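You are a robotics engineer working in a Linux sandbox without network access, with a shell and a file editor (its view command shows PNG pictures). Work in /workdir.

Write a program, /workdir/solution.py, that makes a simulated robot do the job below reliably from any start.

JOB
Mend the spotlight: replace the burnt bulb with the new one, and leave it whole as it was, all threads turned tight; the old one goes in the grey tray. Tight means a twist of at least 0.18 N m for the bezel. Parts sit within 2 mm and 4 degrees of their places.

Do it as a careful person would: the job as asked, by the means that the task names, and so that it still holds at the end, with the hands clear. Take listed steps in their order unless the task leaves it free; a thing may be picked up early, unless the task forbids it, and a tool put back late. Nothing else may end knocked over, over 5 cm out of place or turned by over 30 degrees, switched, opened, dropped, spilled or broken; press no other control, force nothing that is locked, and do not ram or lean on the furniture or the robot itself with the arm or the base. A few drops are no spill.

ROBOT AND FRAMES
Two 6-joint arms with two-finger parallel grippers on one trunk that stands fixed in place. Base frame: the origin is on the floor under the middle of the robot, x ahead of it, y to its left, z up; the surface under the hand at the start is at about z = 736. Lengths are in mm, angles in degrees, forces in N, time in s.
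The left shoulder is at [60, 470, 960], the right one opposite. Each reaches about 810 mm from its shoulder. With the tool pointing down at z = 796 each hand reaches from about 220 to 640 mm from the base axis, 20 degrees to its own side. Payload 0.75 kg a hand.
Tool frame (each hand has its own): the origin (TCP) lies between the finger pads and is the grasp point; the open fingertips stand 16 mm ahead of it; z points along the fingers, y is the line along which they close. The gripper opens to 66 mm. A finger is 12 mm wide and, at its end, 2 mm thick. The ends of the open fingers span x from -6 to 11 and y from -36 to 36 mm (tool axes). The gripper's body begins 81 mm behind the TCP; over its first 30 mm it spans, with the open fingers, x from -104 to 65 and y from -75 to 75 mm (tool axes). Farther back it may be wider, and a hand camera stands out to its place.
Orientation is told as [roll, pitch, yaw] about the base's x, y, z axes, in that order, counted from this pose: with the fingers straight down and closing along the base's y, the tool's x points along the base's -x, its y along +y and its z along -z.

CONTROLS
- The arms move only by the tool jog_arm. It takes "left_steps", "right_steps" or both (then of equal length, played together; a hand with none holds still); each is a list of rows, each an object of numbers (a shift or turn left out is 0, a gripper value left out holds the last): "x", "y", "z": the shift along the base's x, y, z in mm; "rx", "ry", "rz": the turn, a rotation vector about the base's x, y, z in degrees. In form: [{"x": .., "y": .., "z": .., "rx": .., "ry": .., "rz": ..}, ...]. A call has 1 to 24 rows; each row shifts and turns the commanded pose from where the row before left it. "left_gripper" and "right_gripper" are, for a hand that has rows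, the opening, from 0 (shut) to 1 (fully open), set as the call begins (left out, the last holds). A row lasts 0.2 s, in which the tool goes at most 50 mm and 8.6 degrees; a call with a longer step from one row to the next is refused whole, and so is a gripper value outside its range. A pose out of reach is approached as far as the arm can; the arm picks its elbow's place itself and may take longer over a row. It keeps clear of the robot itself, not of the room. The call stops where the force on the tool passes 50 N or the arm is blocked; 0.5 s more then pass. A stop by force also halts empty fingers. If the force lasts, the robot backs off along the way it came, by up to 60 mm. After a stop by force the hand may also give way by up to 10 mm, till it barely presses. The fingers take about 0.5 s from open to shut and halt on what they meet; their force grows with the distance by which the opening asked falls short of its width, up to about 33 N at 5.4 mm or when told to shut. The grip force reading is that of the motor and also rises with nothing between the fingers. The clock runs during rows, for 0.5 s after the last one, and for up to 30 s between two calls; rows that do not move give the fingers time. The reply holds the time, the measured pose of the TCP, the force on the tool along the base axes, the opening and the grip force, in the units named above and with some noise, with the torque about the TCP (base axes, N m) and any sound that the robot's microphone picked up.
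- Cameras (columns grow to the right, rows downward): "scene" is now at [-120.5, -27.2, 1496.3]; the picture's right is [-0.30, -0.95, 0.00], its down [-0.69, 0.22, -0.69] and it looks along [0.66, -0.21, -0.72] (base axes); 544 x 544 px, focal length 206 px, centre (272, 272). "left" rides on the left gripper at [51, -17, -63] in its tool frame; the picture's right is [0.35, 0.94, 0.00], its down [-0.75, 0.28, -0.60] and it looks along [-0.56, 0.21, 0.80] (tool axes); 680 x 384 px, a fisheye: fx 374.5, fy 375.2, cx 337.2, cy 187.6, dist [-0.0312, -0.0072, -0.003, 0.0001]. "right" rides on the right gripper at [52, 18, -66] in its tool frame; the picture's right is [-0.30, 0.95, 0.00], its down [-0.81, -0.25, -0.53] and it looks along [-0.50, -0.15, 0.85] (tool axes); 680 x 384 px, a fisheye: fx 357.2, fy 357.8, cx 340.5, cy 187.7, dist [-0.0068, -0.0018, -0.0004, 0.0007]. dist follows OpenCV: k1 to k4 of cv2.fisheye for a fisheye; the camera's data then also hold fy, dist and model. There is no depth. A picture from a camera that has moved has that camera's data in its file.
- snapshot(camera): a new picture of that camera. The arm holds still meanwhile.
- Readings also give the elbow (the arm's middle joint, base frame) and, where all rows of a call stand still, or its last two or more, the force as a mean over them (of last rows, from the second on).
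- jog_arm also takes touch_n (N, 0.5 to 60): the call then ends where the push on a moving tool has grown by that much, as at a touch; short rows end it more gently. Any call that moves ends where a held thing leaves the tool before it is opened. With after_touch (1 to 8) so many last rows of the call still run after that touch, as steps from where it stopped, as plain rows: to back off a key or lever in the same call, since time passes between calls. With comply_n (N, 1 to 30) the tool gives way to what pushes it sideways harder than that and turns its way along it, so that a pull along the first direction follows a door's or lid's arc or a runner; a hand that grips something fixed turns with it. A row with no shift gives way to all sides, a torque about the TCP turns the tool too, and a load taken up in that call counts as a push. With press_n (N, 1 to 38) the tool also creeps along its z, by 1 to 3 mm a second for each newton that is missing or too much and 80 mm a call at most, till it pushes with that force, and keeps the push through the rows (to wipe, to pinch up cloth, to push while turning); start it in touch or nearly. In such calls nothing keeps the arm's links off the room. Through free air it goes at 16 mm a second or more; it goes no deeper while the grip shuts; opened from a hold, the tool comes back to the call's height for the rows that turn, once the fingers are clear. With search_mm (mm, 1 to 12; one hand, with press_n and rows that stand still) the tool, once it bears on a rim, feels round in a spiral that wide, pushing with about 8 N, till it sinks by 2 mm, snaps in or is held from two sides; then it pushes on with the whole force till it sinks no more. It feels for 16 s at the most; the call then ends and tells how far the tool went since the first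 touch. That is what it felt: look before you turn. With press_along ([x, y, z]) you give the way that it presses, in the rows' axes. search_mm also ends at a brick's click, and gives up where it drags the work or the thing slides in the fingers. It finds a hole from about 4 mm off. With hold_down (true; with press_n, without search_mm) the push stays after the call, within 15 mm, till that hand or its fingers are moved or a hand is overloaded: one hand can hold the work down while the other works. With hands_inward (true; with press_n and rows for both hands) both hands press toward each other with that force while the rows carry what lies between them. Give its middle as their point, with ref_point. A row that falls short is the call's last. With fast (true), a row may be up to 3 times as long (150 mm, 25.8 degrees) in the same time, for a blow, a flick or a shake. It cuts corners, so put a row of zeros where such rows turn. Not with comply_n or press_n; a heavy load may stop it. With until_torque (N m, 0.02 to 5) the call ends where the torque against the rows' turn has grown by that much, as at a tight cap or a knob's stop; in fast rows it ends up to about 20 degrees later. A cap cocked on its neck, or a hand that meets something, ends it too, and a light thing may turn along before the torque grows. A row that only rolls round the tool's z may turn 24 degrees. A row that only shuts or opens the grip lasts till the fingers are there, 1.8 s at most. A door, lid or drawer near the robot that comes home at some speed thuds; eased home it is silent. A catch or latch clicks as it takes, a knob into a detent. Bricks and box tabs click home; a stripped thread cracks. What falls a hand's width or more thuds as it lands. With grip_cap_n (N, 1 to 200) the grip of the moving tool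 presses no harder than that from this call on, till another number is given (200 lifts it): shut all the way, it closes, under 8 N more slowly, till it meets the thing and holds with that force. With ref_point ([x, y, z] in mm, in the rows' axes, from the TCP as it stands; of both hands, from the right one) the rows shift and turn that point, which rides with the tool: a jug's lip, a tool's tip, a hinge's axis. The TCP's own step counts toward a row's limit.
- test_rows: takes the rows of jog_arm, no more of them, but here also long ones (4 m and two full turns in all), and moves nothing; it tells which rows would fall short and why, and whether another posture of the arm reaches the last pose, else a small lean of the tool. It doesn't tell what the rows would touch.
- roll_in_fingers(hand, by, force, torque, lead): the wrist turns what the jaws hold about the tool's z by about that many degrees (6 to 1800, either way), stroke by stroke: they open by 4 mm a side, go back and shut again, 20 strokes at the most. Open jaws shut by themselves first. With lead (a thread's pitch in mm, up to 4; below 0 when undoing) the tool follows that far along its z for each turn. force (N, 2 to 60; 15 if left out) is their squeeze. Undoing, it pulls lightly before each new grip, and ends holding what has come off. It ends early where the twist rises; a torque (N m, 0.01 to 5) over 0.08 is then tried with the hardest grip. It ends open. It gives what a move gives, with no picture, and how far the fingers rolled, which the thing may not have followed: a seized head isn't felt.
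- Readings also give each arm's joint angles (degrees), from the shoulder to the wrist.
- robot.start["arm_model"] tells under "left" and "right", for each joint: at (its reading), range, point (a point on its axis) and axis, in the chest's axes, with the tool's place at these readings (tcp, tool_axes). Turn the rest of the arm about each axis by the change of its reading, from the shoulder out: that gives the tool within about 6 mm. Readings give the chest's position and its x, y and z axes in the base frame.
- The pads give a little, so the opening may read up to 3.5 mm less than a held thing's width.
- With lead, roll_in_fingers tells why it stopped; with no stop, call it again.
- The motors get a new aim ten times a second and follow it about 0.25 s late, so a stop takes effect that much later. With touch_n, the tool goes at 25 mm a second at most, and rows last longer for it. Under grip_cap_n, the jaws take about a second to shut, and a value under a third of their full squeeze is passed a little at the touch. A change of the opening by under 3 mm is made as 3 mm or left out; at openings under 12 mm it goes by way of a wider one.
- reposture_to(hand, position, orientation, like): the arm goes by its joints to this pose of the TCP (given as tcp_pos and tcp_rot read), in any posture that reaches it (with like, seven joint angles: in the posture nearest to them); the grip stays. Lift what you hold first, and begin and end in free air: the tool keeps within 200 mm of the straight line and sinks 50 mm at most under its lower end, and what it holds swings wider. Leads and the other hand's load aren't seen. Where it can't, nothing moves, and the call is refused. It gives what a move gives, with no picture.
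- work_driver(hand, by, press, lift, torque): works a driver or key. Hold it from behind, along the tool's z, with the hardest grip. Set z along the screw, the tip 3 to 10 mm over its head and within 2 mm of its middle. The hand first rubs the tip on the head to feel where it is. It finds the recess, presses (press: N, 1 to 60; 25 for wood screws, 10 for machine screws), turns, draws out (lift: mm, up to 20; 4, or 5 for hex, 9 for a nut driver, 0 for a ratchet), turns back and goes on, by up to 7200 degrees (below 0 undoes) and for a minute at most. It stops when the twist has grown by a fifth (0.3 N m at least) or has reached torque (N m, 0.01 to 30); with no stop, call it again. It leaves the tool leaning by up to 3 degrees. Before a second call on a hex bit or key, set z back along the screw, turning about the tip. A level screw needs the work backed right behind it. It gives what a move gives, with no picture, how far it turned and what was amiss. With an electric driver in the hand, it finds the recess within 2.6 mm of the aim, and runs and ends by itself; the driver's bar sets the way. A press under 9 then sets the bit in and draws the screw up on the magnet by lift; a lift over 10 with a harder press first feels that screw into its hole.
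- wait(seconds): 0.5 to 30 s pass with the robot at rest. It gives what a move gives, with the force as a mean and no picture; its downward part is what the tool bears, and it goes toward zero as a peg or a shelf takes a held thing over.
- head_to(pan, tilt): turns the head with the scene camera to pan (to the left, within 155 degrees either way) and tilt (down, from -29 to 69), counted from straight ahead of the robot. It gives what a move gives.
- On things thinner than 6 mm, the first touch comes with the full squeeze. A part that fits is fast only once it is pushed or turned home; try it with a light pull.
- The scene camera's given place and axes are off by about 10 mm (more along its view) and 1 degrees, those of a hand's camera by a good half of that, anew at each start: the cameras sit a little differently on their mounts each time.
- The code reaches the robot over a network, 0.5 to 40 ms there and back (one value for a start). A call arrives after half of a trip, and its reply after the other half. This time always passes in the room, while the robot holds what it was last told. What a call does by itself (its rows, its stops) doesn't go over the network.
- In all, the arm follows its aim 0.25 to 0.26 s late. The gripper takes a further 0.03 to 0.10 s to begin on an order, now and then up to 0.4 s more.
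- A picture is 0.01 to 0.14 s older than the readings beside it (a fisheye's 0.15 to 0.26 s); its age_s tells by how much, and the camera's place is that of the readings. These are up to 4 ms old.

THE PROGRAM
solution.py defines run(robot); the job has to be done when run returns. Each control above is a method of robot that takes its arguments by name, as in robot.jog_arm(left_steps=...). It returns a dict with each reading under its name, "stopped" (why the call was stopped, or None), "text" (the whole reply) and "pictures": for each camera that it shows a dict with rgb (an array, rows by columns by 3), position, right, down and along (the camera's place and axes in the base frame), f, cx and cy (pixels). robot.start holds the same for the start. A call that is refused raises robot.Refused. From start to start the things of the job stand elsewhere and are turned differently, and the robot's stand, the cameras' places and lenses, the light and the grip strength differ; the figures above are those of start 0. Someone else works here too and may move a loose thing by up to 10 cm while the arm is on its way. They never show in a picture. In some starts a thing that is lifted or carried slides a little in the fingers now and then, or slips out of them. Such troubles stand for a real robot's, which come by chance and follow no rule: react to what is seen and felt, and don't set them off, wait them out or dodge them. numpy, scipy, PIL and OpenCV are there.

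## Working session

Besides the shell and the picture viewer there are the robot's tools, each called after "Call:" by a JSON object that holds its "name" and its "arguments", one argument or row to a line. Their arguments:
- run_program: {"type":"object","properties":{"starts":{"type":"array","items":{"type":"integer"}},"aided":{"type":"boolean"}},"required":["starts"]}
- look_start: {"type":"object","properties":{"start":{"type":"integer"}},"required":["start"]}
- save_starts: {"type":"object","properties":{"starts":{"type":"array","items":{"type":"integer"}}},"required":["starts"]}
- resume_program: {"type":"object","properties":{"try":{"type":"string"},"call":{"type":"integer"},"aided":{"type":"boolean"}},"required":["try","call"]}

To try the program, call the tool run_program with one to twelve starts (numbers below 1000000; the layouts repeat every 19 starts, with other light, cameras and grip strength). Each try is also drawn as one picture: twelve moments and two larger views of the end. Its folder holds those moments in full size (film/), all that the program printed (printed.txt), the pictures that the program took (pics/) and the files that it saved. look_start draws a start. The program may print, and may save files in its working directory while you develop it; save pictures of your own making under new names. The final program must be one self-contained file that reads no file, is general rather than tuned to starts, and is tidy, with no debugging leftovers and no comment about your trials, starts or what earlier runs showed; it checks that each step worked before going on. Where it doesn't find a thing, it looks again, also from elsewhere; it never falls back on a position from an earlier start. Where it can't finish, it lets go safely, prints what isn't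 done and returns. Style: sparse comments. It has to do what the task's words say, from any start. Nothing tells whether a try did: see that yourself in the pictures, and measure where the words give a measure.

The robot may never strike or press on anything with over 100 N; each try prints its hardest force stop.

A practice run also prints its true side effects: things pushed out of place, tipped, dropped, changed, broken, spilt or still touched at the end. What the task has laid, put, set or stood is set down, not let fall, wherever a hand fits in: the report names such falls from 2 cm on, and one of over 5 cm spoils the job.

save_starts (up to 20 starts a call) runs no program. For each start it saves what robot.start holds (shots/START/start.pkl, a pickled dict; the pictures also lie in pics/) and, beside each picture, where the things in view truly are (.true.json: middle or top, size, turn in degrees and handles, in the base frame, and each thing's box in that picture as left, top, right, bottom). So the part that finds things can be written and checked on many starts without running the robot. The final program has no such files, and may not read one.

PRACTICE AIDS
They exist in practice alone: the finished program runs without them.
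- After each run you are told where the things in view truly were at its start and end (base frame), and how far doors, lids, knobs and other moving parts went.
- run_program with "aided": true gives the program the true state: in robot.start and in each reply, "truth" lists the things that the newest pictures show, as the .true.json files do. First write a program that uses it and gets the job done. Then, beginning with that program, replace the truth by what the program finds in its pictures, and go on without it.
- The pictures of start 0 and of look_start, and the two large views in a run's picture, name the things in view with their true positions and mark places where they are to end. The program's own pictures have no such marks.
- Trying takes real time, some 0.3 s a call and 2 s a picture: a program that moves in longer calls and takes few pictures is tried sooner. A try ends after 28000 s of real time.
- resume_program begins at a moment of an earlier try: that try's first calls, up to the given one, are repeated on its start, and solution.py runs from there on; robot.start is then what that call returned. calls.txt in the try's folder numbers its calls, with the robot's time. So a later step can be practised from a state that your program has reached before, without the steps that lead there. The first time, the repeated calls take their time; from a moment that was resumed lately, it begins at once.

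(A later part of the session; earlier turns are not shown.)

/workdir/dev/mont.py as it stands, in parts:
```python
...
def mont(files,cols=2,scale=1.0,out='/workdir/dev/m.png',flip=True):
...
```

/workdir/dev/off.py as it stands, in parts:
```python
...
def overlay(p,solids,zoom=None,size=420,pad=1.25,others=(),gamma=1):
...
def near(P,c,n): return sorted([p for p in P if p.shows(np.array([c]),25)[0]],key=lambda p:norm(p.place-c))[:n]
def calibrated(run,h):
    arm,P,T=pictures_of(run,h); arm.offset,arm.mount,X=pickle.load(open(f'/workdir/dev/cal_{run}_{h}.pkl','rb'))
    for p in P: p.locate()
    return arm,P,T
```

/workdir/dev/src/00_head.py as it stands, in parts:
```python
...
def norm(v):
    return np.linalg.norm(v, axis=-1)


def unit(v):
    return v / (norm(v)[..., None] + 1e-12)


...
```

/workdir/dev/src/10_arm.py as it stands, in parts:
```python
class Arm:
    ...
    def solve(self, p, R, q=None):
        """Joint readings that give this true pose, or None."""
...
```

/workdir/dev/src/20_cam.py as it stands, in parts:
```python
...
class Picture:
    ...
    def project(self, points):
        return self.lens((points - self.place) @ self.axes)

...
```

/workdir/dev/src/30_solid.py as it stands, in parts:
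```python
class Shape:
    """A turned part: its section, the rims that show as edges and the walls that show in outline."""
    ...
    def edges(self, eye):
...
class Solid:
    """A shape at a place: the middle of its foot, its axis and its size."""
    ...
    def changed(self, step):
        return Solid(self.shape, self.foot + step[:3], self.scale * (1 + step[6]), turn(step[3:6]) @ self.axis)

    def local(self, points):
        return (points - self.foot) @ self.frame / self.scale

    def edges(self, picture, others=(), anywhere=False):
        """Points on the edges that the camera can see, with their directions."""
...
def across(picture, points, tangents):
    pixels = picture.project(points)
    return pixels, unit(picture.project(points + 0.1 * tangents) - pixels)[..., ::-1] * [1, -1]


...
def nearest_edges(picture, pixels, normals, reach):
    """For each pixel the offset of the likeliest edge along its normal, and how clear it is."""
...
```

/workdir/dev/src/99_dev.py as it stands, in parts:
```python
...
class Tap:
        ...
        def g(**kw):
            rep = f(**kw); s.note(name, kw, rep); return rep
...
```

```bash
cd /workdir; cat dev/src/20_cam.py dev/src/30_solid.py dev/src/35_shapes.py dev/src/99_dev.py
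```

```text
def sample(image, pixels):
    flat = pixels.reshape(-1, 2).astype(np.float32)
    count = len(flat)
    flat = np.resize(flat, (count // 1000 + 1, 1000, 2))
    values = cv2.remap(image, flat, None, cv2.INTER_LINEAR, borderMode=cv2.BORDER_REPLICATE)
    return values.reshape((-1,) + image.shape[2:])[:count].reshape(pixels.shape[:-1] + image.shape[2:])


def finger_edges(width):
    """The three edges that outline each fingertip in the hand camera, in tool axes."""
    far, near = np.array([-1.7, width / 2, TIP]), np.array([8.3, width / 2, TIP])
    outer = near + [0, 1.6, 0]
    edges = np.array([(far + [-6.6, 0, -30], far), (far, near), (outer, outer + [6.1, 12.8, -30])])
    return np.array([edges, edges[:, ::-1] * [1, -1, 1]])


class Picture:
    """A picture with the means to go between its pixels and the room."""

    def __init__(self, data, arm=None):
        self.rgb, self.arm = np.ascontiguousarray(data["rgb"], np.uint8), arm
        self.size = np.array(self.rgb.shape[1::-1])
        self.focal = np.array([data["f"], data.get("fy", data["f"])], float)
        self.centre = np.array([data["cx"], data["cy"]], float)
        self.bend = np.r_[np.array(data["dist"])[::-1], 1] if data.get("model") == "fisheye" else None
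        self.told = np.array(data["position"], float), turn(turn_of(np.array([data[k] for k in ("right", "down", "along")]).T))
        if arm:
            self.q, self.width = arm.q.copy(), arm.width
        self.soft = cv2.GaussianBlur(self.rgb.astype(np.float32), (0, 0), 0.8)
        self.locate()

    def locate(self):
        self.place, self.axes = self.told
        if self.arm:
            self.tcp, self.tool = self.arm.pose(self.q)
            self.place, self.axes = self.tcp + self.tool @ self.arm.mount[0], self.tool @ self.arm.mount[1]

    def lens(self, local):
        if self.bend is None:
            return self.centre + self.focal * local[..., :2] / np.maximum(local[..., 2:], 1e-3)
        side = norm(local[..., :2]) + 1e-9
        theta = np.minimum(np.arctan2(side, local[..., 2]), 1.45)
        return self.centre + self.focal * local[..., :2] * (theta * np.polyval(self.bend, theta ** 2) / side)[..., None]

    def sight(self, pixels):
        flat = (pixels - self.centre) / self.focal
        side = norm(flat)[..., None] + 1e-9
        theta = np.arctan(side)
        if self.bend is not None:
            for _ in range(12):
                theta = side / np.polyval(self.bend, theta ** 2)
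        return np.concatenate([flat / side * np.sin(theta), np.cos(theta)], -1)

    def project(self, points):
        return self.lens((points - self.place) @ self.axes)

    def rays(self, pixels):
        return self.sight(pixels) @ self.axes.T

    def shows(self, points, margin=5.0):
        """Which points lie inside the picture and are not behind a finger."""
        pixels = self.project(points)
        seen = ((pixels > margin) & (pixels < self.size - 1 - margin)).all(-1)
        if self.arm:
            seen &= norm((pixels - self.centre) / self.focal) < 1.0
            eye, local = self.arm.mount[0], (points - self.tcp) @ self.tool
            rays = unit(local - eye)
            for edges in finger_edges(self.width):
                normals = unit(np.cross(edges[:, 0] - eye, edges[:, 1] - eye))
                covered = (rays @ normals.T > -margin / self.focal[0]).all(-1)
                seen &= ~covered | (np.abs(local[..., 1]) < self.width / 2 - 0.5) & (local[..., 2] < TIP)
        return seen


def fit_fingers(pictures, mount, spread):
    """Corrects the camera's mount by the outline of the fingers; gives the correction and its weight."""
    picture = pictures[0]
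    bright = np.array([p.soft.max(2) for p in pictures])
    mean = bright.mean(0)
    high = np.percentile(bright, 75, axis=0)
    dark = (high < np.percentile(high, 12) + 45).astype(np.float32)
    edges = finger_edges(picture.width).reshape(-1, 2, 3)
    along = np.linspace(0.15, 0.85, 10)[:, None, None]
    points = (edges[:, 0] + along * (edges[:, 1] - edges[:, 0])).reshape(-1, 3)
    tangents = np.tile(unit(edges[:, 1] - edges[:, 0]), (10, 1))

    def outline(change, points=points):
        return picture.lens((points - mount[0] - change[:3]) @ turn(change[3:]) @ mount[1])

    def outward(change):
        return unit(outline(change, points + 0.1 * tangents) - outline(change))[:, ::-1] * [1, -1]

    shifts = np.array(list(itertools.product(np.arange(-18, 18.1, 1.5), repeat=3)))
    pixels, normals = picture.lens((points - mount[0] - shifts[:, None]) @ mount[1]), outward(np.zeros(6))
    blurred = cv2.GaussianBlur(dark, (0, 0), 3)
    contrast = (sample(blurred, pixels - 5 * normals) - sample(blurred, pixels + 5 * normals)).mean(1)
    change = np.r_[shifts[contrast.argmax()], 0, 0, 0]
    for reach in (9, 6, 4, 3):
        pixels, normals, steps = outline(change), outward(change), np.arange(-reach, reach + 0.01, 0.1)
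        line = pixels[:, None] + steps[:, None] * normals[:, None]
        off = steps[(sample(mean, line + normals[:, None]) - sample(mean, line - normals[:, None])).argmax(1)]
        weight = 0.3 / (1 + (3 * off / reach) ** 2) ** 2
        J = np.array([np.sum((outline(change + d) - pixels) * normals, 1) / 0.01 for d in 0.01 * np.eye(6)]).T
        information = J.T * weight @ J
        change += np.linalg.solve(information + np.diag(spread ** -2), J.T * weight @ off - change / spread ** 2)
    if np.median(np.abs(off)) > 1.2:
        raise Trouble("the fingers were not made out in the hand camera")
    dbg("fingers", change, contrast.max(), np.median(np.abs(off)))
    return change, information, dark


def match_features(pictures, hidden):
    """Features followed through the pictures: the picture, track and ray of each sighting."""
    sift, found = cv2.SIFT_create(1500, contrastThreshold=0.02, enable_precise_upscale=True), []
    for picture in pictures:
        keys, looks = sift.detectAndCompute(cv2.cvtColor(picture.rgb, cv2.COLOR_RGB2GRAY), (~hidden).astype(np.uint8))
        small = [i for i, key in enumerate(keys) if key.size < 12]
        if len(small) < 30:
            found.append((np.zeros((0, 3)), np.zeros((0, 128))))
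        else:
            found.append((picture.sight(np.array([keys[i].pt for i in small])), unit(np.sqrt(looks[small]))))
    first, links = np.cumsum([0] + [len(rays) for rays, _ in found]), []
    for i, j in itertools.combinations(np.nonzero(np.diff(first))[0], 2):
        apart = 1 - found[i][1] @ found[j][1].T
        nearest, two = apart.argmin(1), np.partition(apart, 1, 1)
        a = np.nonzero((two[:, 0] < 0.6 * two[:, 1]) & (apart.argmin(0)[nearest] == np.arange(len(nearest))))[0]
        if len(a) < 18:
            continue
        u, v = found[i][0][a], found[j][0][nearest[a]]
        agree = cv2.findEssentialMat(u[:, :2] / u[:, 2:], v[:, :2] / v[:, 2:], np.eye(3), cv2.RANSAC, 0.999, 0.004)[1]
        if agree is not None and agree.sum() >= 14:
            a = a[agree.ravel() > 0]
            links.append(np.c_[a + first[i], nearest[a] + first[j]])
    if len(links) < len(pictures):
        raise Trouble("the pictures have too little in common to calibrate the arm")
    links = np.vstack(links)
    graph = sparse.coo_matrix((np.ones(len(links)), links.T), (first[-1], first[-1]))
    track = sparse.csgraph.connected_components(graph, directed=False)[1]
    keep = np.bincount(track)[track] >= 3
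    view = np.repeat(np.arange(len(found)), np.diff(first))
    return view[keep], np.unique(track[keep], return_inverse=True)[1], np.vstack([rays for rays, _ in found])[keep]


def calibrate(arm, pictures):
    """Finds the joints' zero errors and the camera's mount by bundle adjustment; gives the points seen."""
    mount = arm.given_mount
    spread = np.array([0.05, 1.0, 1.0, 4.0, 4.0, 4.0, 6.0, 6.0, 6.0, 0.5, 0.5, 0.5])
    by_fingers, information, dark = fit_fingers(pictures, mount, spread[6:])
    view, track, sights = match_features(pictures, ndimage.binary_dilation(dark, iterations=8))
    gather = sparse.coo_matrix((np.ones(len(track)), (track, np.arange(len(track))))).tocsr()
    total = lambda each: (gather @ each.reshape(len(track), -1)).reshape((-1,) + each.shape[1:])
    x, points = np.r_[np.zeros(6), by_fingers], None
    for tolerance in np.maximum(30 * 0.8 ** np.arange(32), 0.6):
        arm.offset, arm.mount = x[:6].copy(), (mount[0] + x[6:9], turn(x[9:]) @ mount[1])
        shifts, turns = np.zeros((2, len(pictures), 12, 3))
        for i, picture in enumerate(pictures):
            picture.locate()
            J = arm.chain(picture.q + arm.offset)[2]
            turns[i, :6], turns[i, 9:] = np.radians(J[3:].T), np.radians(picture.tool.T)
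            shifts[i, :6], shifts[i, 6:9] = J[:3].T + np.cross(turns[i, :6], picture.place - picture.tcp), picture.tool.T
        eyes = np.array([p.place for p in pictures])[view]
        rays = np.einsum("nij,nj->ni", np.array([p.axes for p in pictures])[view], sights)
        if points is None:
            across = np.eye(3) - 0.995 * rays[:, :, None] * rays[:, None]
            points = np.linalg.solve(total(across), total(across @ (eyes + 300 * rays)[..., None]))[..., 0]
        toward, far = unit(points[track] - eyes), norm(points[track] - eyes)
        error = 360 * (toward - rays)
        weight = (0.3 / (tolerance ** 2 + norm(error) ** 2) * (norm(error) < 8 * tolerance))[:, None, None]
        by_point = 360 * (np.eye(3) - toward[:, :, None] * toward[:, None]) / far[:, None, None]
        by_x = -shifts[view] @ by_point - 360 * np.cross(turns[view], rays[:, None])
        inverse = np.linalg.inv(total(weight * by_point @ by_point) + 1e-4 / tolerance ** 2 * np.eye(3))
        mixed, pull = total(weight * by_x @ by_point), total(weight * by_point @ error[..., None])
        H = np.einsum("nik,njk->ij", weight * by_x, by_x) - np.einsum("nik,njk->ij", mixed @ inverse, mixed) + np.diag(spread ** -2)
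        g = np.einsum("nik,nk->i", weight * by_x, error) - (mixed @ inverse @ pull).sum(0)[:, 0] + x / spread ** 2
        H[6:, 6:] += information
        g[6:] += information @ (x[6:] - by_fingers)
        step = -np.linalg.solve(H, g)
        x += step
        points -= np.clip((inverse @ (pull + (step @ mixed)[..., None]))[..., 0], -60, 60)
    good = total(1.0 * (norm(error) < 1.2))
    dbg("calib", x, "sd", np.sqrt(np.diag(np.linalg.inv(H)))[1:9], len(track), good.sum(), np.median(norm(error)))
    if good.sum() < 400 or np.median(norm(error)) > 1.5:
        raise Trouble("the arm's calibration did not settle")
    return points[(good >= 3) & (np.trace(inverse, axis1=1, axis2=2) < 40)]


class Shape:
    """A turned part: its section, the rims that show as edges and the walls that show in outline."""

    CELL = 0.25

    def __init__(self, name, section, rims, walls):
        self.name, self.section = name, np.array(section, float)
        self.rims, self.walls = np.array(rims, float), np.array(walls, float).reshape(-1, 2, 2)
        self.radius, self.height = self.section.max(0)
        self.low = self.section[:, 1].min()
        mirrored = np.vstack([self.section, self.section[::-1] * [-1, 1]]) - [-self.radius - 1, self.low - 1]
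        filled = np.zeros((mirrored.max(0)[::-1] / self.CELL).astype(int) + 5, np.uint8)
        for half in np.split(mirrored, 2):
            cv2.fillPoly(filled, [np.round(half / self.CELL).astype(np.int32)], 1)
        self.filled = cv2.erode(filled, np.ones((5, 5), np.uint8)) > 0

    def holds(self, points):
        row = np.clip((points[..., 2] - self.low + 1) / self.CELL + 0.5, 0, len(self.filled) - 1)
        column = np.minimum((norm(points[..., :2]) + self.radius + 1) / self.CELL + 0.5, self.filled.shape[1] - 1)
        return self.filled[row.astype(int), column.astype(int)]

    def edges(self, eye):
        points, tangents = [], []
        for radius, z in self.rims:
            around = np.linspace(0, 360, int(12 + 1.6 * radius), endpoint=False)
            points.append(radius * heading(around) + z * UP)
            tangents.append(heading(around + 90))
        for (r0, z0), (r1, z1) in self.walls:
            grazing = (r0 + (eye[2] - z0) * (r1 - r0) / (z1 - z0)) / (norm(eye[:2]) + 1e-9)
            count = int(abs(z1 - z0) / 3) + 1
            for side in (-1, 1) if abs(grazing) < 0.9 else ():
                out = heading(np.degrees(np.arctan2(eye[1], eye[0]) + side * np.arccos(grazing)))
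                along = (r1 - r0) * out + (z1 - z0) * UP
                points.append(r0 * out + z0 * UP + (np.arange(count)[:, None] + 0.5) / count * along)
                tangents.append(np.tile(unit(along), (count, 1)))
        return np.vstack(points), np.vstack(tangents)


def swing(a, b):
    """The shortest turn from direction a to direction b."""
    axis = np.cross(a, b)
    return turn(angle(a, b) * unit(axis if norm(axis) > 1e-9 else np.cross(a, [0.6, 0.8, 0.0])))


class Solid:
    """A shape at a place: the middle of its foot, its axis and its size."""

    def __init__(self, shape, foot, scale, axis=UP):
        self.shape, self.foot, self.scale, self.axis = shape, np.array(foot, float), scale, unit(np.array(axis, float))
        self.frame = swing(UP, self.axis)
        self.radius, self.height = shape.radius * scale, shape.height * scale
        self.tilt, self.match = angle(self.axis, UP), 0.0

    def at(self, level):
        return self.foot + level * self.scale * self.axis

    @property
    def middle(self):
        return self.at(self.shape.height / 2)

    def moved(self, shift, R=np.eye(3)):
        return Solid(self.shape, shift + R @ self.foot, self.scale, R @ self.axis)

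    def changed(self, step):
        return Solid(self.shape, self.foot + step[:3], self.scale * (1 + step[6]), turn(step[3:6]) @ self.axis)

    def local(self, points):
        return (points - self.foot) @ self.frame / self.scale

    def edges(self, picture, others=(), anywhere=False):
        """Points on the edges that the camera can see, with their directions."""
        points, tangents = self.shape.edges(self.local(picture.place))
        points, tangents = self.foot + self.scale * points @ self.frame.T, tangents @ self.frame.T
        steps = np.r_[0.8:8:0.8, 8:80:1.6]
        way = points[:, None] + steps[:, None] * unit(picture.place - points)[:, None]
        seen = np.ones(len(points), bool) if anywhere else picture.shows(points)
        for solid in (self, *others):
            seen &= ~solid.shape.holds(solid.local(way)).any(1)
        return points[seen], tangents[seen]


def across(picture, points, tangents):
    pixels = picture.project(points)
    return pixels, unit(picture.project(points + 0.1 * tangents) - pixels)[..., ::-1] * [1, -1]


def grain(picture, blur):
    """The direction of the picture's edges as a doubled angle, spread over some pixels."""
    gx, gy = (cv2.Sobel(picture.soft, -1, dx, 1 - dx) / 8 for dx in (1, 0))
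    xx, yy, xy = (gx * gx).sum(2), (gy * gy).sum(2), (gx * gy).sum(2)
    doubled = np.dstack([xx - yy, 2 * xy]) / (xx + yy + 40)[..., None]
    return cv2.GaussianBlur(doubled, (0, 0), blur) * np.float32(np.hypot(1, blur / 1.6))


def outline_scores(solid, pictures, shifts, slack, others=()):
    """How well the solid's edges lie on the pictures' edges at each shift."""
    total, count, whole = np.zeros(len(shifts)), np.zeros(len(shifts)), 1.0
    for picture in pictures:
        points, tangents = solid.edges(picture, others, anywhere=True)
        n = across(picture, points, tangents)[1]
        moved = points + shifts[:, None]
        seen = picture.shows(moved)
        blur = max(0.7, slack * picture.focal[0] / norm(solid.middle - picture.place))
        fits = sample(grain(picture, blur), picture.project(moved)) * np.c_[n[:, 0] ** 2 - n[:, 1] ** 2, 2 * n[:, 0] * n[:, 1]]
        total += (np.minimum(fits.sum(-1), 1) * seen).sum(1)
        count += seen.sum(1)
        whole = max(whole, len(points))
    return total / (count + 0.3 * whole)


def peaks(scores, shifts, count, apart):
    scores, best = scores.copy(), []
    while len(best) < count and np.isfinite(scores.max()):
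        best.append(shifts[scores.argmax()])
        scores[norm(shifts - best[-1]) < apart] = -np.inf
    return best


def lattice(reach, step):
    return step * np.array(list(itertools.product(*[np.arange(-int(r / step), int(r / step) + 1) for r in reach])), float)


def nearest_edges(picture, pixels, normals, reach):
    """For each pixel the offset of the likeliest edge along its normal, and how clear it is."""
    steps = np.arange(-np.ceil(reach) - 1.5, np.ceil(reach) + 1.51, 0.5)
    line, side = pixels[:, None] + steps[:, None] * normals[:, None], (normals[:, ::-1] * [1.5, -1.5])[:, None]
    left, right = sample(picture.soft, line + side), sample(picture.soft, line - side)
    colours = (left + right + sample(picture.soft, line)) / 3
    strength, steps = norm(colours[:, 2:] - colours[:, :-2]), steps[2:-2]
    before, here, after = strength[:, :-2], strength[:, 1:-1], strength[:, 2:]
    peak = (here >= before) & (here > after) & (here > 0.6 * norm(left - right)[:, 2:-2])
    clear = peak * here ** 2 / (here ** 2 + 12)
    best = (clear * here ** 0.3 * np.exp(-(steps / reach) ** 2)).argmax(1)
    b, h, a, clear = (v[np.arange(len(best)), best] for v in (before, here, after, clear))
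    return steps[best] + np.clip(0.25 * (a - b) / np.maximum(2 * h - a - b, 1e-6), -0.25, 0.25), clear


def refine(solid, pictures, shift=(10, 10, 10), tilt=0.0, size=0.0, others=(), slack=2.5):
    """Pulls the solid onto the pictures' edges; shift, tilt and size tell how freely."""
    spread = np.r_[shift, tilt, tilt, tilt, size] + 1e-5
    done = np.zeros(7)
    for reach in slack * np.array([1, 1, 0.7, 0.7, 0.5, 0.35, 0.25, 0.25]):
        H, g, hits, count = np.diag(spread ** -2), -done / spread ** 2, 0.0, 0
        for picture in pictures:
            points, tangents = solid.edges(picture, others)
            if len(points) < 5:
                continue
            pixels, normals = across(picture, points, tangents)
            span = max(2.0, reach * picture.focal[0] / norm(solid.middle - picture.place))
            off, clear = nearest_edges(picture, pixels, normals, span)
            slope = np.array([np.sum((picture.project(points + d) - pixels) * normals, 1) for d in 0.1 * np.eye(3)]).T * 10
            lever = points - solid.foot
            J = np.c_[slope, np.radians(np.cross(lever, slope)), np.sum(lever * slope, 1)]
            weight = clear / (1 + (off / (0.6 * span)) ** 2) ** 2 / span ** 2
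            H, g = H + J.T * weight @ J, g + J.T * weight @ off
            hits, count = hits + np.sum(clear * np.exp(-(off / (0.8 * span)) ** 2)), count + len(points)
        step = np.linalg.solve(H, g)
        done += step
        solid = solid.changed(step)
    solid.match = hits / (count + 8)
    return solid


def fit(solid, pictures, reach, tilt=0.0, size=0.0, others=(), step=2.0, tries=4):
    """Finds the solid within reach of where it is given."""
    shifts = lattice(reach, step)
    starts = peaks(outline_scores(solid, pictures, shifts, step / 2, others), shifts, tries, 1.5 * step)
    fits = [refine(solid.moved(shift), pictures, reach, tilt, size, others) for shift in starts]
    return max(fits, key=lambda found: found.match)


BEZEL = Shape("bezel", [(23.5, 0), (26.5, 0), (27.3, 60), (25.5, 63.1), (20, 63.1), (20, 60), (23.5, 58)],
              [(26.5, 0), (27.3, 60), (25.5, 63.1), (20, 63.1)], [(26.5, 0), (27.3, 60)])
BULB = Shape("bulb", [(0, 0), (10, 0), (12, 2), (12, 21), (10, 23), (0, 23)], [(12, 2), (12, 21), (9, 23)], [(12, 2), (12, 21)])



import pickle, traceback, time
np.set_printoptions(precision=2, suppress=True, linewidth=200)
class Tap:
    def __init__(s, robot):
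        s._r = robot; s.start = robot.start; s.Refused = robot.Refused; s.log = []; s.truth = {}
        s.note('start', {}, robot.start)
    def note(s, name, kw, rep):
        for t in rep.get('truth') or []: s.truth[t['name']] = t
        s.log.append((name, kw, {**rep, 'pictures': {c: {k: v for k, v in p.items() if k != 'rgb'} for c, p in rep['pictures'].items()}}))
        ex = [l for l in rep['text'].split('\n') if not l.startswith(('left_', 'right_', 't:', 'chest', 'head', 'taken')) and 'joints allow' not in l]
        if ex: print('  [%d %s]' % (len(s.log) - 1, name), ex)
    def __getattr__(s, name):
        f = getattr(s._r, name)
        def g(**kw):
            rep = f(**kw); s.note(name, kw, rep); return rep
        return g
TAP = None
def dbg(*a):
    print('#%d' % (len(TAP.log) - 1), *[round(float(x), 2) if isinstance(x, (float, np.floating)) else x for x in a])
def tru(*names):
    for n in names:
        t = TAP.truth.get(n)
        if t: print('      true', n, t['centre'], 'yaw', t['yaw'], 'tilt', t['tilt'], t['foot_top_z'])
_run = run
def run(robot):
    global TAP
    TAP = Tap(robot); t0 = time.process_time()
    try: _run(TAP)
    except Exception: print(traceback.format_exc()); raise
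    finally:
        print('cpu', round(time.process_time() - t0))
        if type(robot).__name__ != 'Replay': pickle.dump(TAP.log, open('log.pkl', 'wb'))
```

```bash
cd /workdir; cat dev/off.py dev/logs.py dev/mont.py dev/truth.py dev/prof.py dev/a8.py; tail -80 solution.py
```

```text
import sys,glob,pickle,time
sys.path.insert(0,'/workdir/dev')
for _f in sorted(glob.glob('/workdir/dev/src/[0-8]*.py')): exec(compile(open(_f).read(),_f,'exec'))
from logs import loadlog
from mont import mont
np.set_printoptions(precision=2, suppress=True, linewidth=200)
def dbg(*a): print(*[round(float(x),2) if isinstance(x,(float,np.floating)) else x for x in a])
def tru(*a): pass
class Stub:
    def __init__(s,start): s.start=start
def pictures_of(run,h):
    log=loadlog(run); arm=Arm(Stub(log[0][2]),h); P=[]; T={}
    for i,(n,kw,r) in enumerate(log):
        for t in r.get('truth') or []: T[t['name']]=t
        if h+'_tcp_pos' in r: arm.read(r)
        if n=='snapshot' and kw['camera']==h:
            p=Picture(r['pictures'][h],arm); p.truth=dict(T); p.call=i; p.file=r['pictures'][h]['file']; P.append(p)
    return arm,P,T
def overlay(p,solids,zoom=None,size=420,pad=1.25,others=(),gamma=1):
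    if not isinstance(solids,(list,tuple)): solids=[solids]
    U=[p.project(s.edges(p,[o for o in list(solids)+list(others) if o is not s and isinstance(o,Solid)])[0]) for s in solids]
    A=np.vstack(U)
    if len(A)<3: A=np.array([[150,0],[530,380.]])
    c=(A.min(0)+A.max(0))/2; z=zoom or size/(np.ptp(A,axis=0).max()*pad)
    M=np.array([[-z,0,size/2+z*c[0]],[0,-z,size/2+z*c[1]]])
    im=cv2.warpAffine(p.rgb[...,::-1],M,(size,size),flags=cv2.INTER_CUBIC); im=(255*(im/255.)**gamma).astype(np.uint8)
    for u,col in zip(U,[(255,0,0),(255,0,255),(0,0,255),(0,200,0)]*3):
        for x in u@M[:,:2].T+M[:,2]: cv2.circle(im,tuple(np.round(x*8).astype(int)),8,col,-1,cv2.LINE_AA,3)
    cv2.putText(im,str(getattr(p,'call','')),(3,14),0,.45,(0,255,255))
    return im
def near(P,c,n): return sorted([p for p in P if p.shows(np.array([c]),25)[0]],key=lambda p:norm(p.place-c))[:n]
def calibrated(run,h):
    arm,P,T=pictures_of(run,h); arm.offset,arm.mount,X=pickle.load(open(f'/workdir/dev/cal_{run}_{h}.pkl','rb'))
    for p in P: p.locate()
    return arm,P,T
import pickle,glob,cv2,os
def loadlog(run):
    d=run if run.startswith('/') else '/workdir/runs/'+run
    log=pickle.load(open(d+'/log.pkl','rb'))
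    files={c:sorted(glob.glob(f'{d}/pics/*_{c}.png'),key=lambda f:int(os.path.basename(f).split('_')[0])) for c in('left','right','scene')}
    for n,kw,r in log:
        for c,p in r['pictures'].items():
            f=files[c].pop(0); p['file']=f
            if 'rgb' not in p: p['rgb']=cv2.imread(f)[...,::-1].copy()
    return log
import sys,cv2,numpy as np,glob,os
def mont(files,cols=2,scale=1.0,out='/workdir/dev/m.png',flip=True):
    ims=[]
    for f in files:
        im=cv2.imread(f) if isinstance(f,str) else f
        if flip and im.shape[:2]==(384,680): im=im[::-1,::-1].copy()
        im=cv2.resize(im,None,fx=scale,fy=scale,interpolation=cv2.INTER_CUBIC if scale>1 else cv2.INTER_AREA)
        if isinstance(f,str): cv2.putText(im,f.replace('runs/','').replace('pics/','')[-40:],(3,14),0,0.45,(0,255,255),1)
        ims.append(im)
    H=max(i.shape[0] for i in ims);W=max(i.shape[1] for i in ims)
    rows=-(-len(ims)//cols); M=np.zeros((rows*H,cols*W,3),np.uint8)
    for k,i in enumerate(ims): M[k//cols*H:k//cols*H+i.shape[0],k%cols*W:k%cols*W+i.shape[1]]=i
    cv2.imwrite(out,M)
if __name__=='__main__':
    mont(sys.argv[3:],int(sys.argv[1]),float(sys.argv[2]))
import json,pickle,glob
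def truth(s):
    out={}
    for c in ('scene','left','right'):
        d=json.load(open(f'/workdir/shots/{s}/pics/000_{c}.true.json'))
        for t in d['things']:
            out.setdefault(t['name'],t)
    return out
if __name__=='__main__':
    for s in range(19):
        t=truth(s); st=pickle.load(open(f'/workdir/shots/{s}/start.pkl','rb'))
        print('==',s,st['left_tcp_pos'],st['right_tcp_pos'],st['head pan, tilt'], st['chest position'])
        for n in ['lamp body','bezel','lens','reflector','new bulb','burnt bulb','scrap tray','lamp leaflet']:
            if n in t: print('  ',n,t[n]['centre'],t[n]['size'],t[n]['yaw'],t[n]['tilt'],t[n]['foot_top_z'])
        print('   others',[n for n in t if n not in ['lamp body','bezel','lens','reflector','new bulb','burnt bulb','scrap tray','lamp leaflet','grey tray']])
from off import *
def rzmap(P,xy,rs,zs,n=90):
    a=np.arange(n)*360/n; H=heading(a); Tn=heading(a+90)
    G=np.array(np.meshgrid(rs,zs)).transpose(1,2,0)
    X=np.r_[xy[:2],0]+G[...,0,None,None]*H+G[...,1,None,None]*UP
    S=np.zeros((3,)+G.shape[:2]);N=S+1e-6
    for p in P:
        uv=p.project(X); nn=unit(p.project(X+.1*Tn)-uv)[...,::-1]*[1,-1]
        g=norm(sample(p.soft,uv+.7*nn)-sample(p.soft,uv-.7*nn)); g=g/(g+25); v=p.shows(X)
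        c=H@unit(np.r_[p.place[:2]-xy[:2],0])
        for k,m in enumerate((c>.5,np.abs(c)<=.5,c<-.5)):
            S[k]+=(g*v)[...,m].sum(-1);N[k]+=v[...,m].sum(-1)
    return S/N
def show(M,rs,zs,z0,k,px=10):
    out=[]
    for m in list(M)+[M.mean(0)]:
        f=px*(rs[1]-rs[0])/k
        im=cv2.applyColorMap(np.clip(m/m.max()*255,0,255).astype(np.uint8)[::-1],cv2.COLORMAP_INFERNO); im=cv2.resize(im,None,fx=f,fy=f,interpolation=cv2.INTER_CUBIC)
        for r in range(0,60,5):
            x=int((r*k-rs[0])/k*px+f/2); im[::4,x:x+1]=200; cv2.putText(im,str(r),(x+2,im.shape[0]-4),0,.4,(255,255,255))
        for z in range(-100,120,5):
            y=int((zs[-1]-z0-z*k)/k*px+f/2)
            if 0<=y<im.shape[0]: im[y,::4]=200; cv2.putText(im,str(z),(2,y-2),0,.4,(255,255,255))
        out.append(im)
    return np.hstack(out)
def centre(P,xy,rs,zs,steps=(2,1,.5,.25)):
    xy=np.array(xy[:2],float)
    for st in steps:
        C=[xy+st*np.array(d) for d in itertools.product((-1,0,1),repeat=2)]
        xy=C[np.argmax([np.sort(rzmap(P,c,rs,zs,24).mean(0).ravel())[-4:].mean() for c in C])]
    return xy
def near(P,c,n): return sorted([p for p in P if p.shows(np.array([c]),25)[0]],key=lambda p:norm(p.place-c))[:n]
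if __name__=='__main__':
    run,h='009_start0','left'
    arm,P,T=pictures_of(run,h); arm.offset,arm.mount,X=pickle.load(open(f'cal_{run}_{h}.pkl','rb'))
    for p in P: p.locate()
    k=59/55; ims=[]
    for name,rmax,px in (('bezel',33,9),('new bulb',17,16)):
        t=T[name]; Q=near(P,np.array(t['centre']),8); f,top=t['foot_top_z']
        xy=centre(Q,t['centre'],np.arange(rmax*.4,rmax,.5),np.arange(top-6,top+3,.5)); print(name,xy,t)
        rs=np.arange(1,rmax,.3);zs=np.arange(f-4,top+4,.3)
        ims.append(show(rzmap(Q,xy,rs,zs,48),rs,zs,f,k,px))
    W=max(i.shape[1] for i in ims); cv2.imwrite('m.png',np.vstack([np.pad(i,((0,0),(0,W-i.shape[1]),(0,0))) for i in ims]))
from off import *
ims=[]
for run,h in (('009_start0','left'),('009_start16','left'),('009_start13','right'),('004_start6','left'),('004_start6','right'),('004_start1','left'),('004_start1','right')):
    arm,P,T=calibrated(run,h)
    for name,sh in (('bezel',BEZEL),('new bulb',BULB)):
        t=T[name]; f=np.r_[t['centre'][:2],t['foot_top_z'][0]]; Q=near(P,np.array(t['centre']),8); k=T['lamp body']['size'][0]/97
        t0=time.time(); s=fit(Solid(sh,f,k),Q,(12,12,8),size=.05,tilt=3)
        print(run,h,name,s.foot-f,round(s.scale/k,3),s.axis*57.3,round(s.match,2),round(time.time()-t0,1))
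        if run in('009_start0','009_start13'): ims+=[overlay(p,s,size=380) for p in (Q[0],Q[3])]
mont(ims,4)
        return path[1:]

    def move(self, p, R, step=20.0, **options):
        self.follow(self.line(p, R, step), **options)

    def nudge(self, p, R, **options):
        """One short step toward a pose, reversing only the joints that have to."""
        at, axes, J = self.chain(self.q + self.offset)
        weight = np.array([1, 1, 0.6, 1.2, 1.2, 0.6])
        A, b = J * weight[:, None], np.r_[p - at, turn_of(R @ axes.T)] * weight
        best = None
        for used in itertools.product((0, 1), repeat=6):
            B = A * used
            step = np.linalg.solve(B.T @ B + 0.02 * np.eye(6), B.T @ b)
            cost = norm(B @ step - b) ** 2 + 0.02 * step @ step
            cost += np.sum((norm(A.T) * used * np.where(step * self.way > 0, 0.02, 0.03 + 0.08 * self.band)) ** 2)
            if best is None or cost < best[0]:
                best = cost, step
        self.follow([self.q + best[1]], **options)

    def settle(self, p, R, within=0.5, tries=6):
        for _ in range(tries):
            at, axes = self.pose()
            if norm((p - at) * [1, 1, 0.6]) < within and norm(turn_of(R @ axes.T)) < 0.5 + within:
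                return
            self.nudge(p, R)


def run(robot):
    A={h:Arm(robot,h) for h in ('left','right')}
    for h,sg in (('left',1),('right',-1)):
        A[h].move(np.array([300,380.*sg,1050]),facing(-20*sg),step=40)
    robot.head_to(pan=0,tilt=50); robot.snapshot(camera='scene')
    L=np.array(TAP.truth['bezel']['centre']); h='left' if L[1]>0 else 'right'; a=A[h]; sg=np.sign(L[1])
    rng=np.random.default_rng(2); n=0
    while n<44:
        low=n>=24
        p=np.array([L[0]-rng.uniform(110 if low else 0,190),L[1]+rng.uniform(-130,130),rng.uniform(815,850) if low else rng.uniform(905,960)])
        yaw=np.degrees(np.arctan2(L[1]-p[1],L[0]+100-p[0]))+rng.uniform(-45,45)
        R=facing(yaw,rng.uniform(-10,38),rng.uniform(-8,8))
        if not 390<norm(p-200*R[:,2]-a.shoulder)<592: continue
        try:
            if n==24: a.line(p,R,30); a.move(np.r_[p[:2],910],R,step=30)
            a.move(p,R,step=30,rest=3,width=[66,66,66,45,66,66,66,25][n%8])
        except Trouble as e: print(e); continue
        n+=1; robot.snapshot(camera=h)


import pickle, traceback, time
np.set_printoptions(precision=2, suppress=True, linewidth=200)
class Tap:
    def __init__(s, robot):
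        s._r = robot; s.start = robot.start; s.Refused = robot.Refused; s.log = []; s.truth = {}
        s.note('start', {}, robot.start)
    def note(s, name, kw, rep):
        for t in rep.get('truth') or []: s.truth[t['name']] = t
        s.log.append((name, kw, {**rep, 'pictures': {c: {k: v for k, v in p.items() if k != 'rgb'} for c, p in rep['pictures'].items()}}))
        ex = [l for l in rep['text'].split('\n') if not l.startswith(('left_', 'right_', 't:', 'chest', 'head', 'taken')) and 'joints allow' not in l]
        if ex: print('  [%d %s]' % (len(s.log) - 1, name), ex)
    def __getattr__(s, name):
        f = getattr(s._r, name)
        def g(**kw):
            rep = f(**kw); s.note(name, kw, rep); return rep
        return g
TAP = None
def dbg(*a):
    print('#%d' % (len(TAP.log) - 1), *[round(float(x), 2) if isinstance(x, (float, np.floating)) else x for x in a])
def tru(*names):
    for n in names:
        t = TAP.truth.get(n)
        if t: print('      true', n, t['centre'], 'yaw', t['yaw'], 'tilt', t['tilt'], t['foot_top_z'])
_run = run
def run(robot):
    global TAP
    TAP = Tap(robot); t0 = time.process_time()
    try: _run(TAP)
    except Exception: print(traceback.format_exc()); raise
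    finally:
        print('cpu', round(time.process_time() - t0))
        if type(robot).__name__ != 'Replay': pickle.dump(TAP.log, open('log.pkl', 'wb'))
```

View /workdir/start0/pics/000_scene.png

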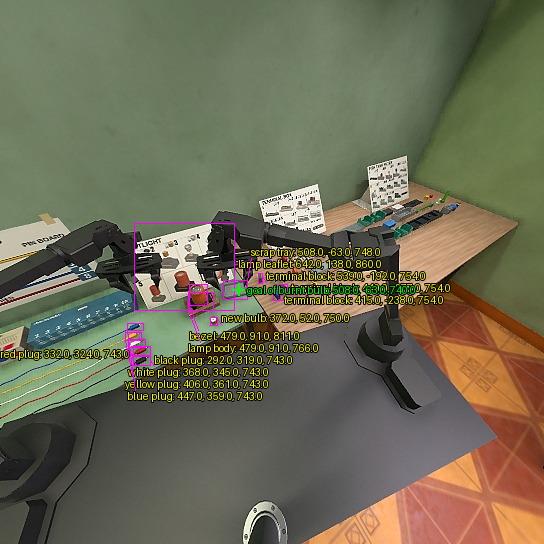

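```bash
cd /workdir; ls runs/009_start0/pics | head -60 | tr '\n' ' '; python3 dev/mont.py 2 1 $(ls runs/009_start0/pics/*_left.png | sed -n '5p;12p;28p;31p;36p;40p')
```

```text
000_left.json 000_left.png 000_right.json 000_right.png 000_scene.json 000_scene.png 005_scene.json 005_scene.png 007_left.json 007_left.png 010_left.json 010_left.png 012_left.json 012_left.png 015_left.json 015_left.png 017_left.json 017_left.png 019_left.json 019_left.png 022_left.json 022_left.png 024_left.json 024_left.png 027_left.json 027_left.png 029_left.json 029_left.png 032_left.json 032_left.png 034_left.json 034_left.png 037_left.json 037_left.png 040_left.json 040_left.png 042_left.json 042_left.png 045_left.json 045_left.png 047_left.json 047_left.png 050_left.json 050_left.png 052_left.json 052_left.png 054_left.json 054_left.png 057_left.json 057_left.png 059_left.json 059_left.png 062_left.json 062_left.png 064_left.json 064_left.png 068_left.json 068_left.png 070_left.json 070_left.png 
```

View /workdir/dev/m.png

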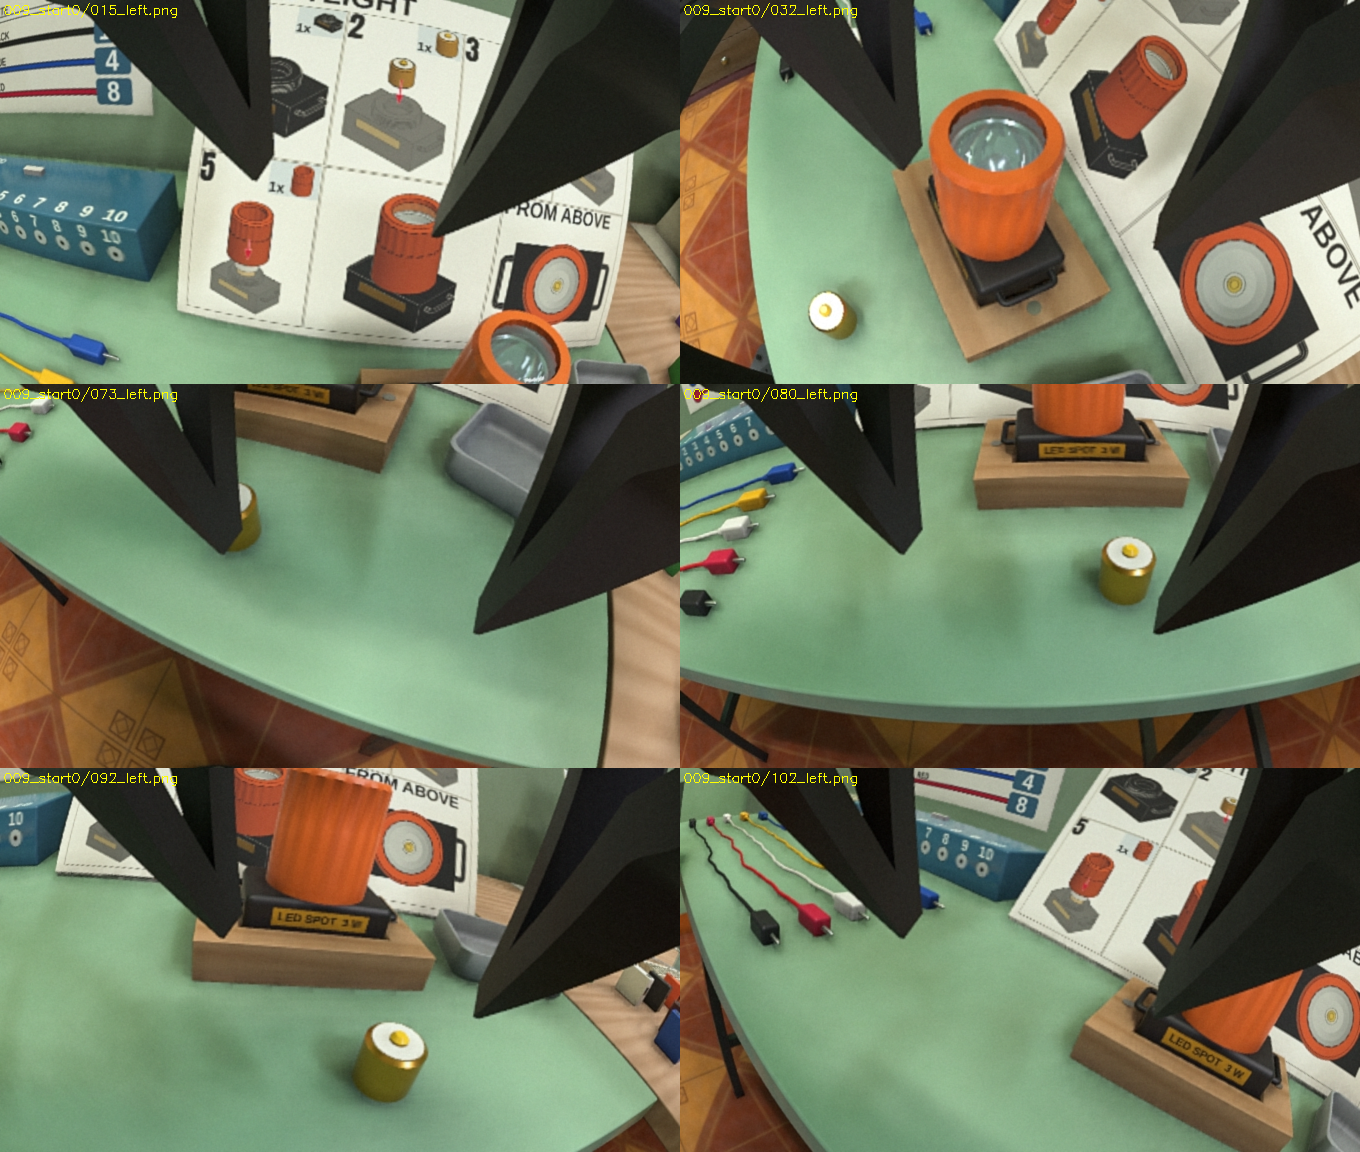

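```bash
cd /workdir/dev; cat > gn.py <<'EOF'
from off import *
def prof_fit(make,x0,sets,prior,iters=8,tilt=0.0,verbose=True,reach=1.5):
    """sets: list of [solid, pictures, others]; make(x)->Shape.  joint GN on profile + feet"""
    x=np.array(x0,float); n=len(x)
    for it in range(iters):
        sh=make(x); N=n+6*len(sets); H=np.zeros((N,N)); g=np.zeros(N); hits=cnt=0
        H[:n,:n]+=np.diag(1/np.array(prior,float)**2); g[:n]-=(x-x0)/np.array(prior,float)**2
        drims=[(make(x+.01*e).rims-sh.rims)/.01 for e in np.eye(n)]; dwalls=[(make(x+.01*e).walls-sh.walls)/.01 for e in np.eye(n)]
        stats={}
        for k,S in enumerate(sets):
            s=S[0]=Solid(sh,S[0].foot,S[0].scale,S[0].axis); sl=slice(n+6*k,n+6*k+6)
            H[sl,sl]+=np.diag(np.r_[[1e-2]*3,[1/(tilt+1e-4)**2]*3])
            for p in S[1]:
                pts,tan=s.edges(p,S[2])
                if len(pts)<5: continue
                px,nn=across(p,pts,tan); span=max(2,reach*0.75**it*p.focal[0]/norm(s.middle-p.place)); off,clear=nearest_edges(p,px,nn,span)
                slope=np.array([np.sum((p.project(pts+d)-px)*nn,1) for d in .1*np.eye(3)]).T*10
                L=s.local(pts); rz=np.c_[norm(L[:,:2]),L[:,2]]; out=unit(L*[1,1,0])@s.frame.T
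                srz=np.c_[np.sum(slope*out,1),slope@s.axis]*s.scale
                J=np.zeros((len(pts),N)); J[:,sl]=np.c_[slope,np.radians(np.cross(pts-s.foot,slope))]
                for i in range(len(pts)):
                    if abs(tan[i]@s.axis)<1e-3:
                        j=norm(sh.rims-rz[i]).argmin(); key=('rim',j); J[i,:n]=[d[j]@srz[i] for d in drims]
                    else:
                        t=np.clip((rz[i,1]-sh.walls[:,0,1])/(sh.walls[:,1,1]-sh.walls[:,0,1]),0,1); j=norm(sh.walls[:,0]+t[:,None]*(sh.walls[:,1]-sh.walls[:,0])-rz[i]).argmin(); key=('wall',j)
                        J[i,:n]=[(d[j,0]*(1-t[j])+d[j,1]*t[j])@srz[i] for d in dwalls]
                    stats.setdefault(key,[]).append(clear[i]*np.exp(-(off[i]/1.6)**2))
                w=clear/(1+(off/(.6*span))**2)**2/span**2
                H+=J.T*w@J; g+=J.T*w@off
        st=np.linalg.solve(H,g); x+=st[:n]
        for k,S in enumerate(sets): S[0]=S[0].changed(np.r_[st[n+6*k:n+6*k+6],0])
    if verbose: print(x,'sd',np.sqrt(np.diag(np.linalg.inv(H)))[:n]); print({f'{a}{b}':(len(v),round(float(np.mean(v)),2)) for (a,b),v in sorted(stats.items())})
    return x
if __name__=='__main__':
    B=[];U=[];TT=[]
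    for run,h in (('009_start0','left'),('009_start16','left'),('009_start13','right'),('004_start6','left'),('004_start6','right'),('004_start1','left'),('004_start1','right')):
        arm,P,T=calibrated(run,h); TT.append(T)
        for name,sh,L in (('bezel',BEZEL,B),('new bulb',BULB,U)):
            t=T[name]; f=np.r_[t['centre'][:2],t['foot_top_z'][0]]; Q=near(P,np.array(t['centre']),12); k=(T['lamp body']['size'][0]+T['bezel']['size'][2]+T['bezel']['size'][0])/(97+63.1+55)
            s=fit(Solid(sh,f,k),Q[:8],(12,12,8)); L.append([s,Q,()])
    def bez(x):
        r0,r1,z1,r2,h,r3,z4=x
        return Shape('bezel',[(23.5,0),(r0,0),(r1,z1),(r2,h),(r3,h),(r3,z4),(23.5,z4)],[(r0,0),(r1,z1),(r2,h),(r3,h),(r3,z4)],[(r0,0),(r1,z1)])
    prof_fit(bez,[26.5,27.3,60,25.5,63.1,20,58],B,[2]*7)
    def bulb(x):
        r0,z0,z1,r2,h=x
        return Shape('bulb',[(0,0),(10,0),(r0,z0),(r0,z1),(r2,h),(0,h)],[(r0,z0),(r0,z1),(r2,h)],[(r0,z0),(r0,z1)])
    prof_fit(bulb,[12,2,21,10,23],U,[2,.01,2,2,2])
    for b,u,T in zip(B,U,TT): print((b[0].foot-u[0].foot)[2],T['bezel']['foot_top_z'][0]-T['new bulb']['foot_top_z'][0])
    ims=[]
    for L in (B,U):
        for S in L[:3:2]: ims+=[overlay(p,S[0],size=380) for p in S[1][:8:2]]
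    mont(ims,4)
EOF
time python3 gn.py
```

```text
[27.67 27.41 59.96 25.57 62.97 19.36 58.59] sd [0.03 0.02 0.09 0.03 0.09 0.02 0.1 ]
{'rim0': (2088, 0.91), 'rim1': (3360, 0.82), 'rim2': (4192, 0.74), 'rim3': (3415, 0.92), 'rim4': (1785, 0.79), 'wall0': (3216, 0.85)}
[11.8   2.   20.91  9.86 22.87] sd [0.03 0.01 0.11 0.03 0.11]
{'rim0': (1343, 0.84), 'rim1': (2296, 0.65), 'rim2': (2080, 0.9), 'wall0': (1087, 0.83)}
42.020469377345876 41.0
36.79546248054544 37.0
36.9103812469109 37.0
41.93660031279978 41.0
41.63014153682718 41.0
37.53397251019021 36.0
38.60949421136445 36.0
real	0m26.645s
user	0m24.762s
sys	0m1.336s
```

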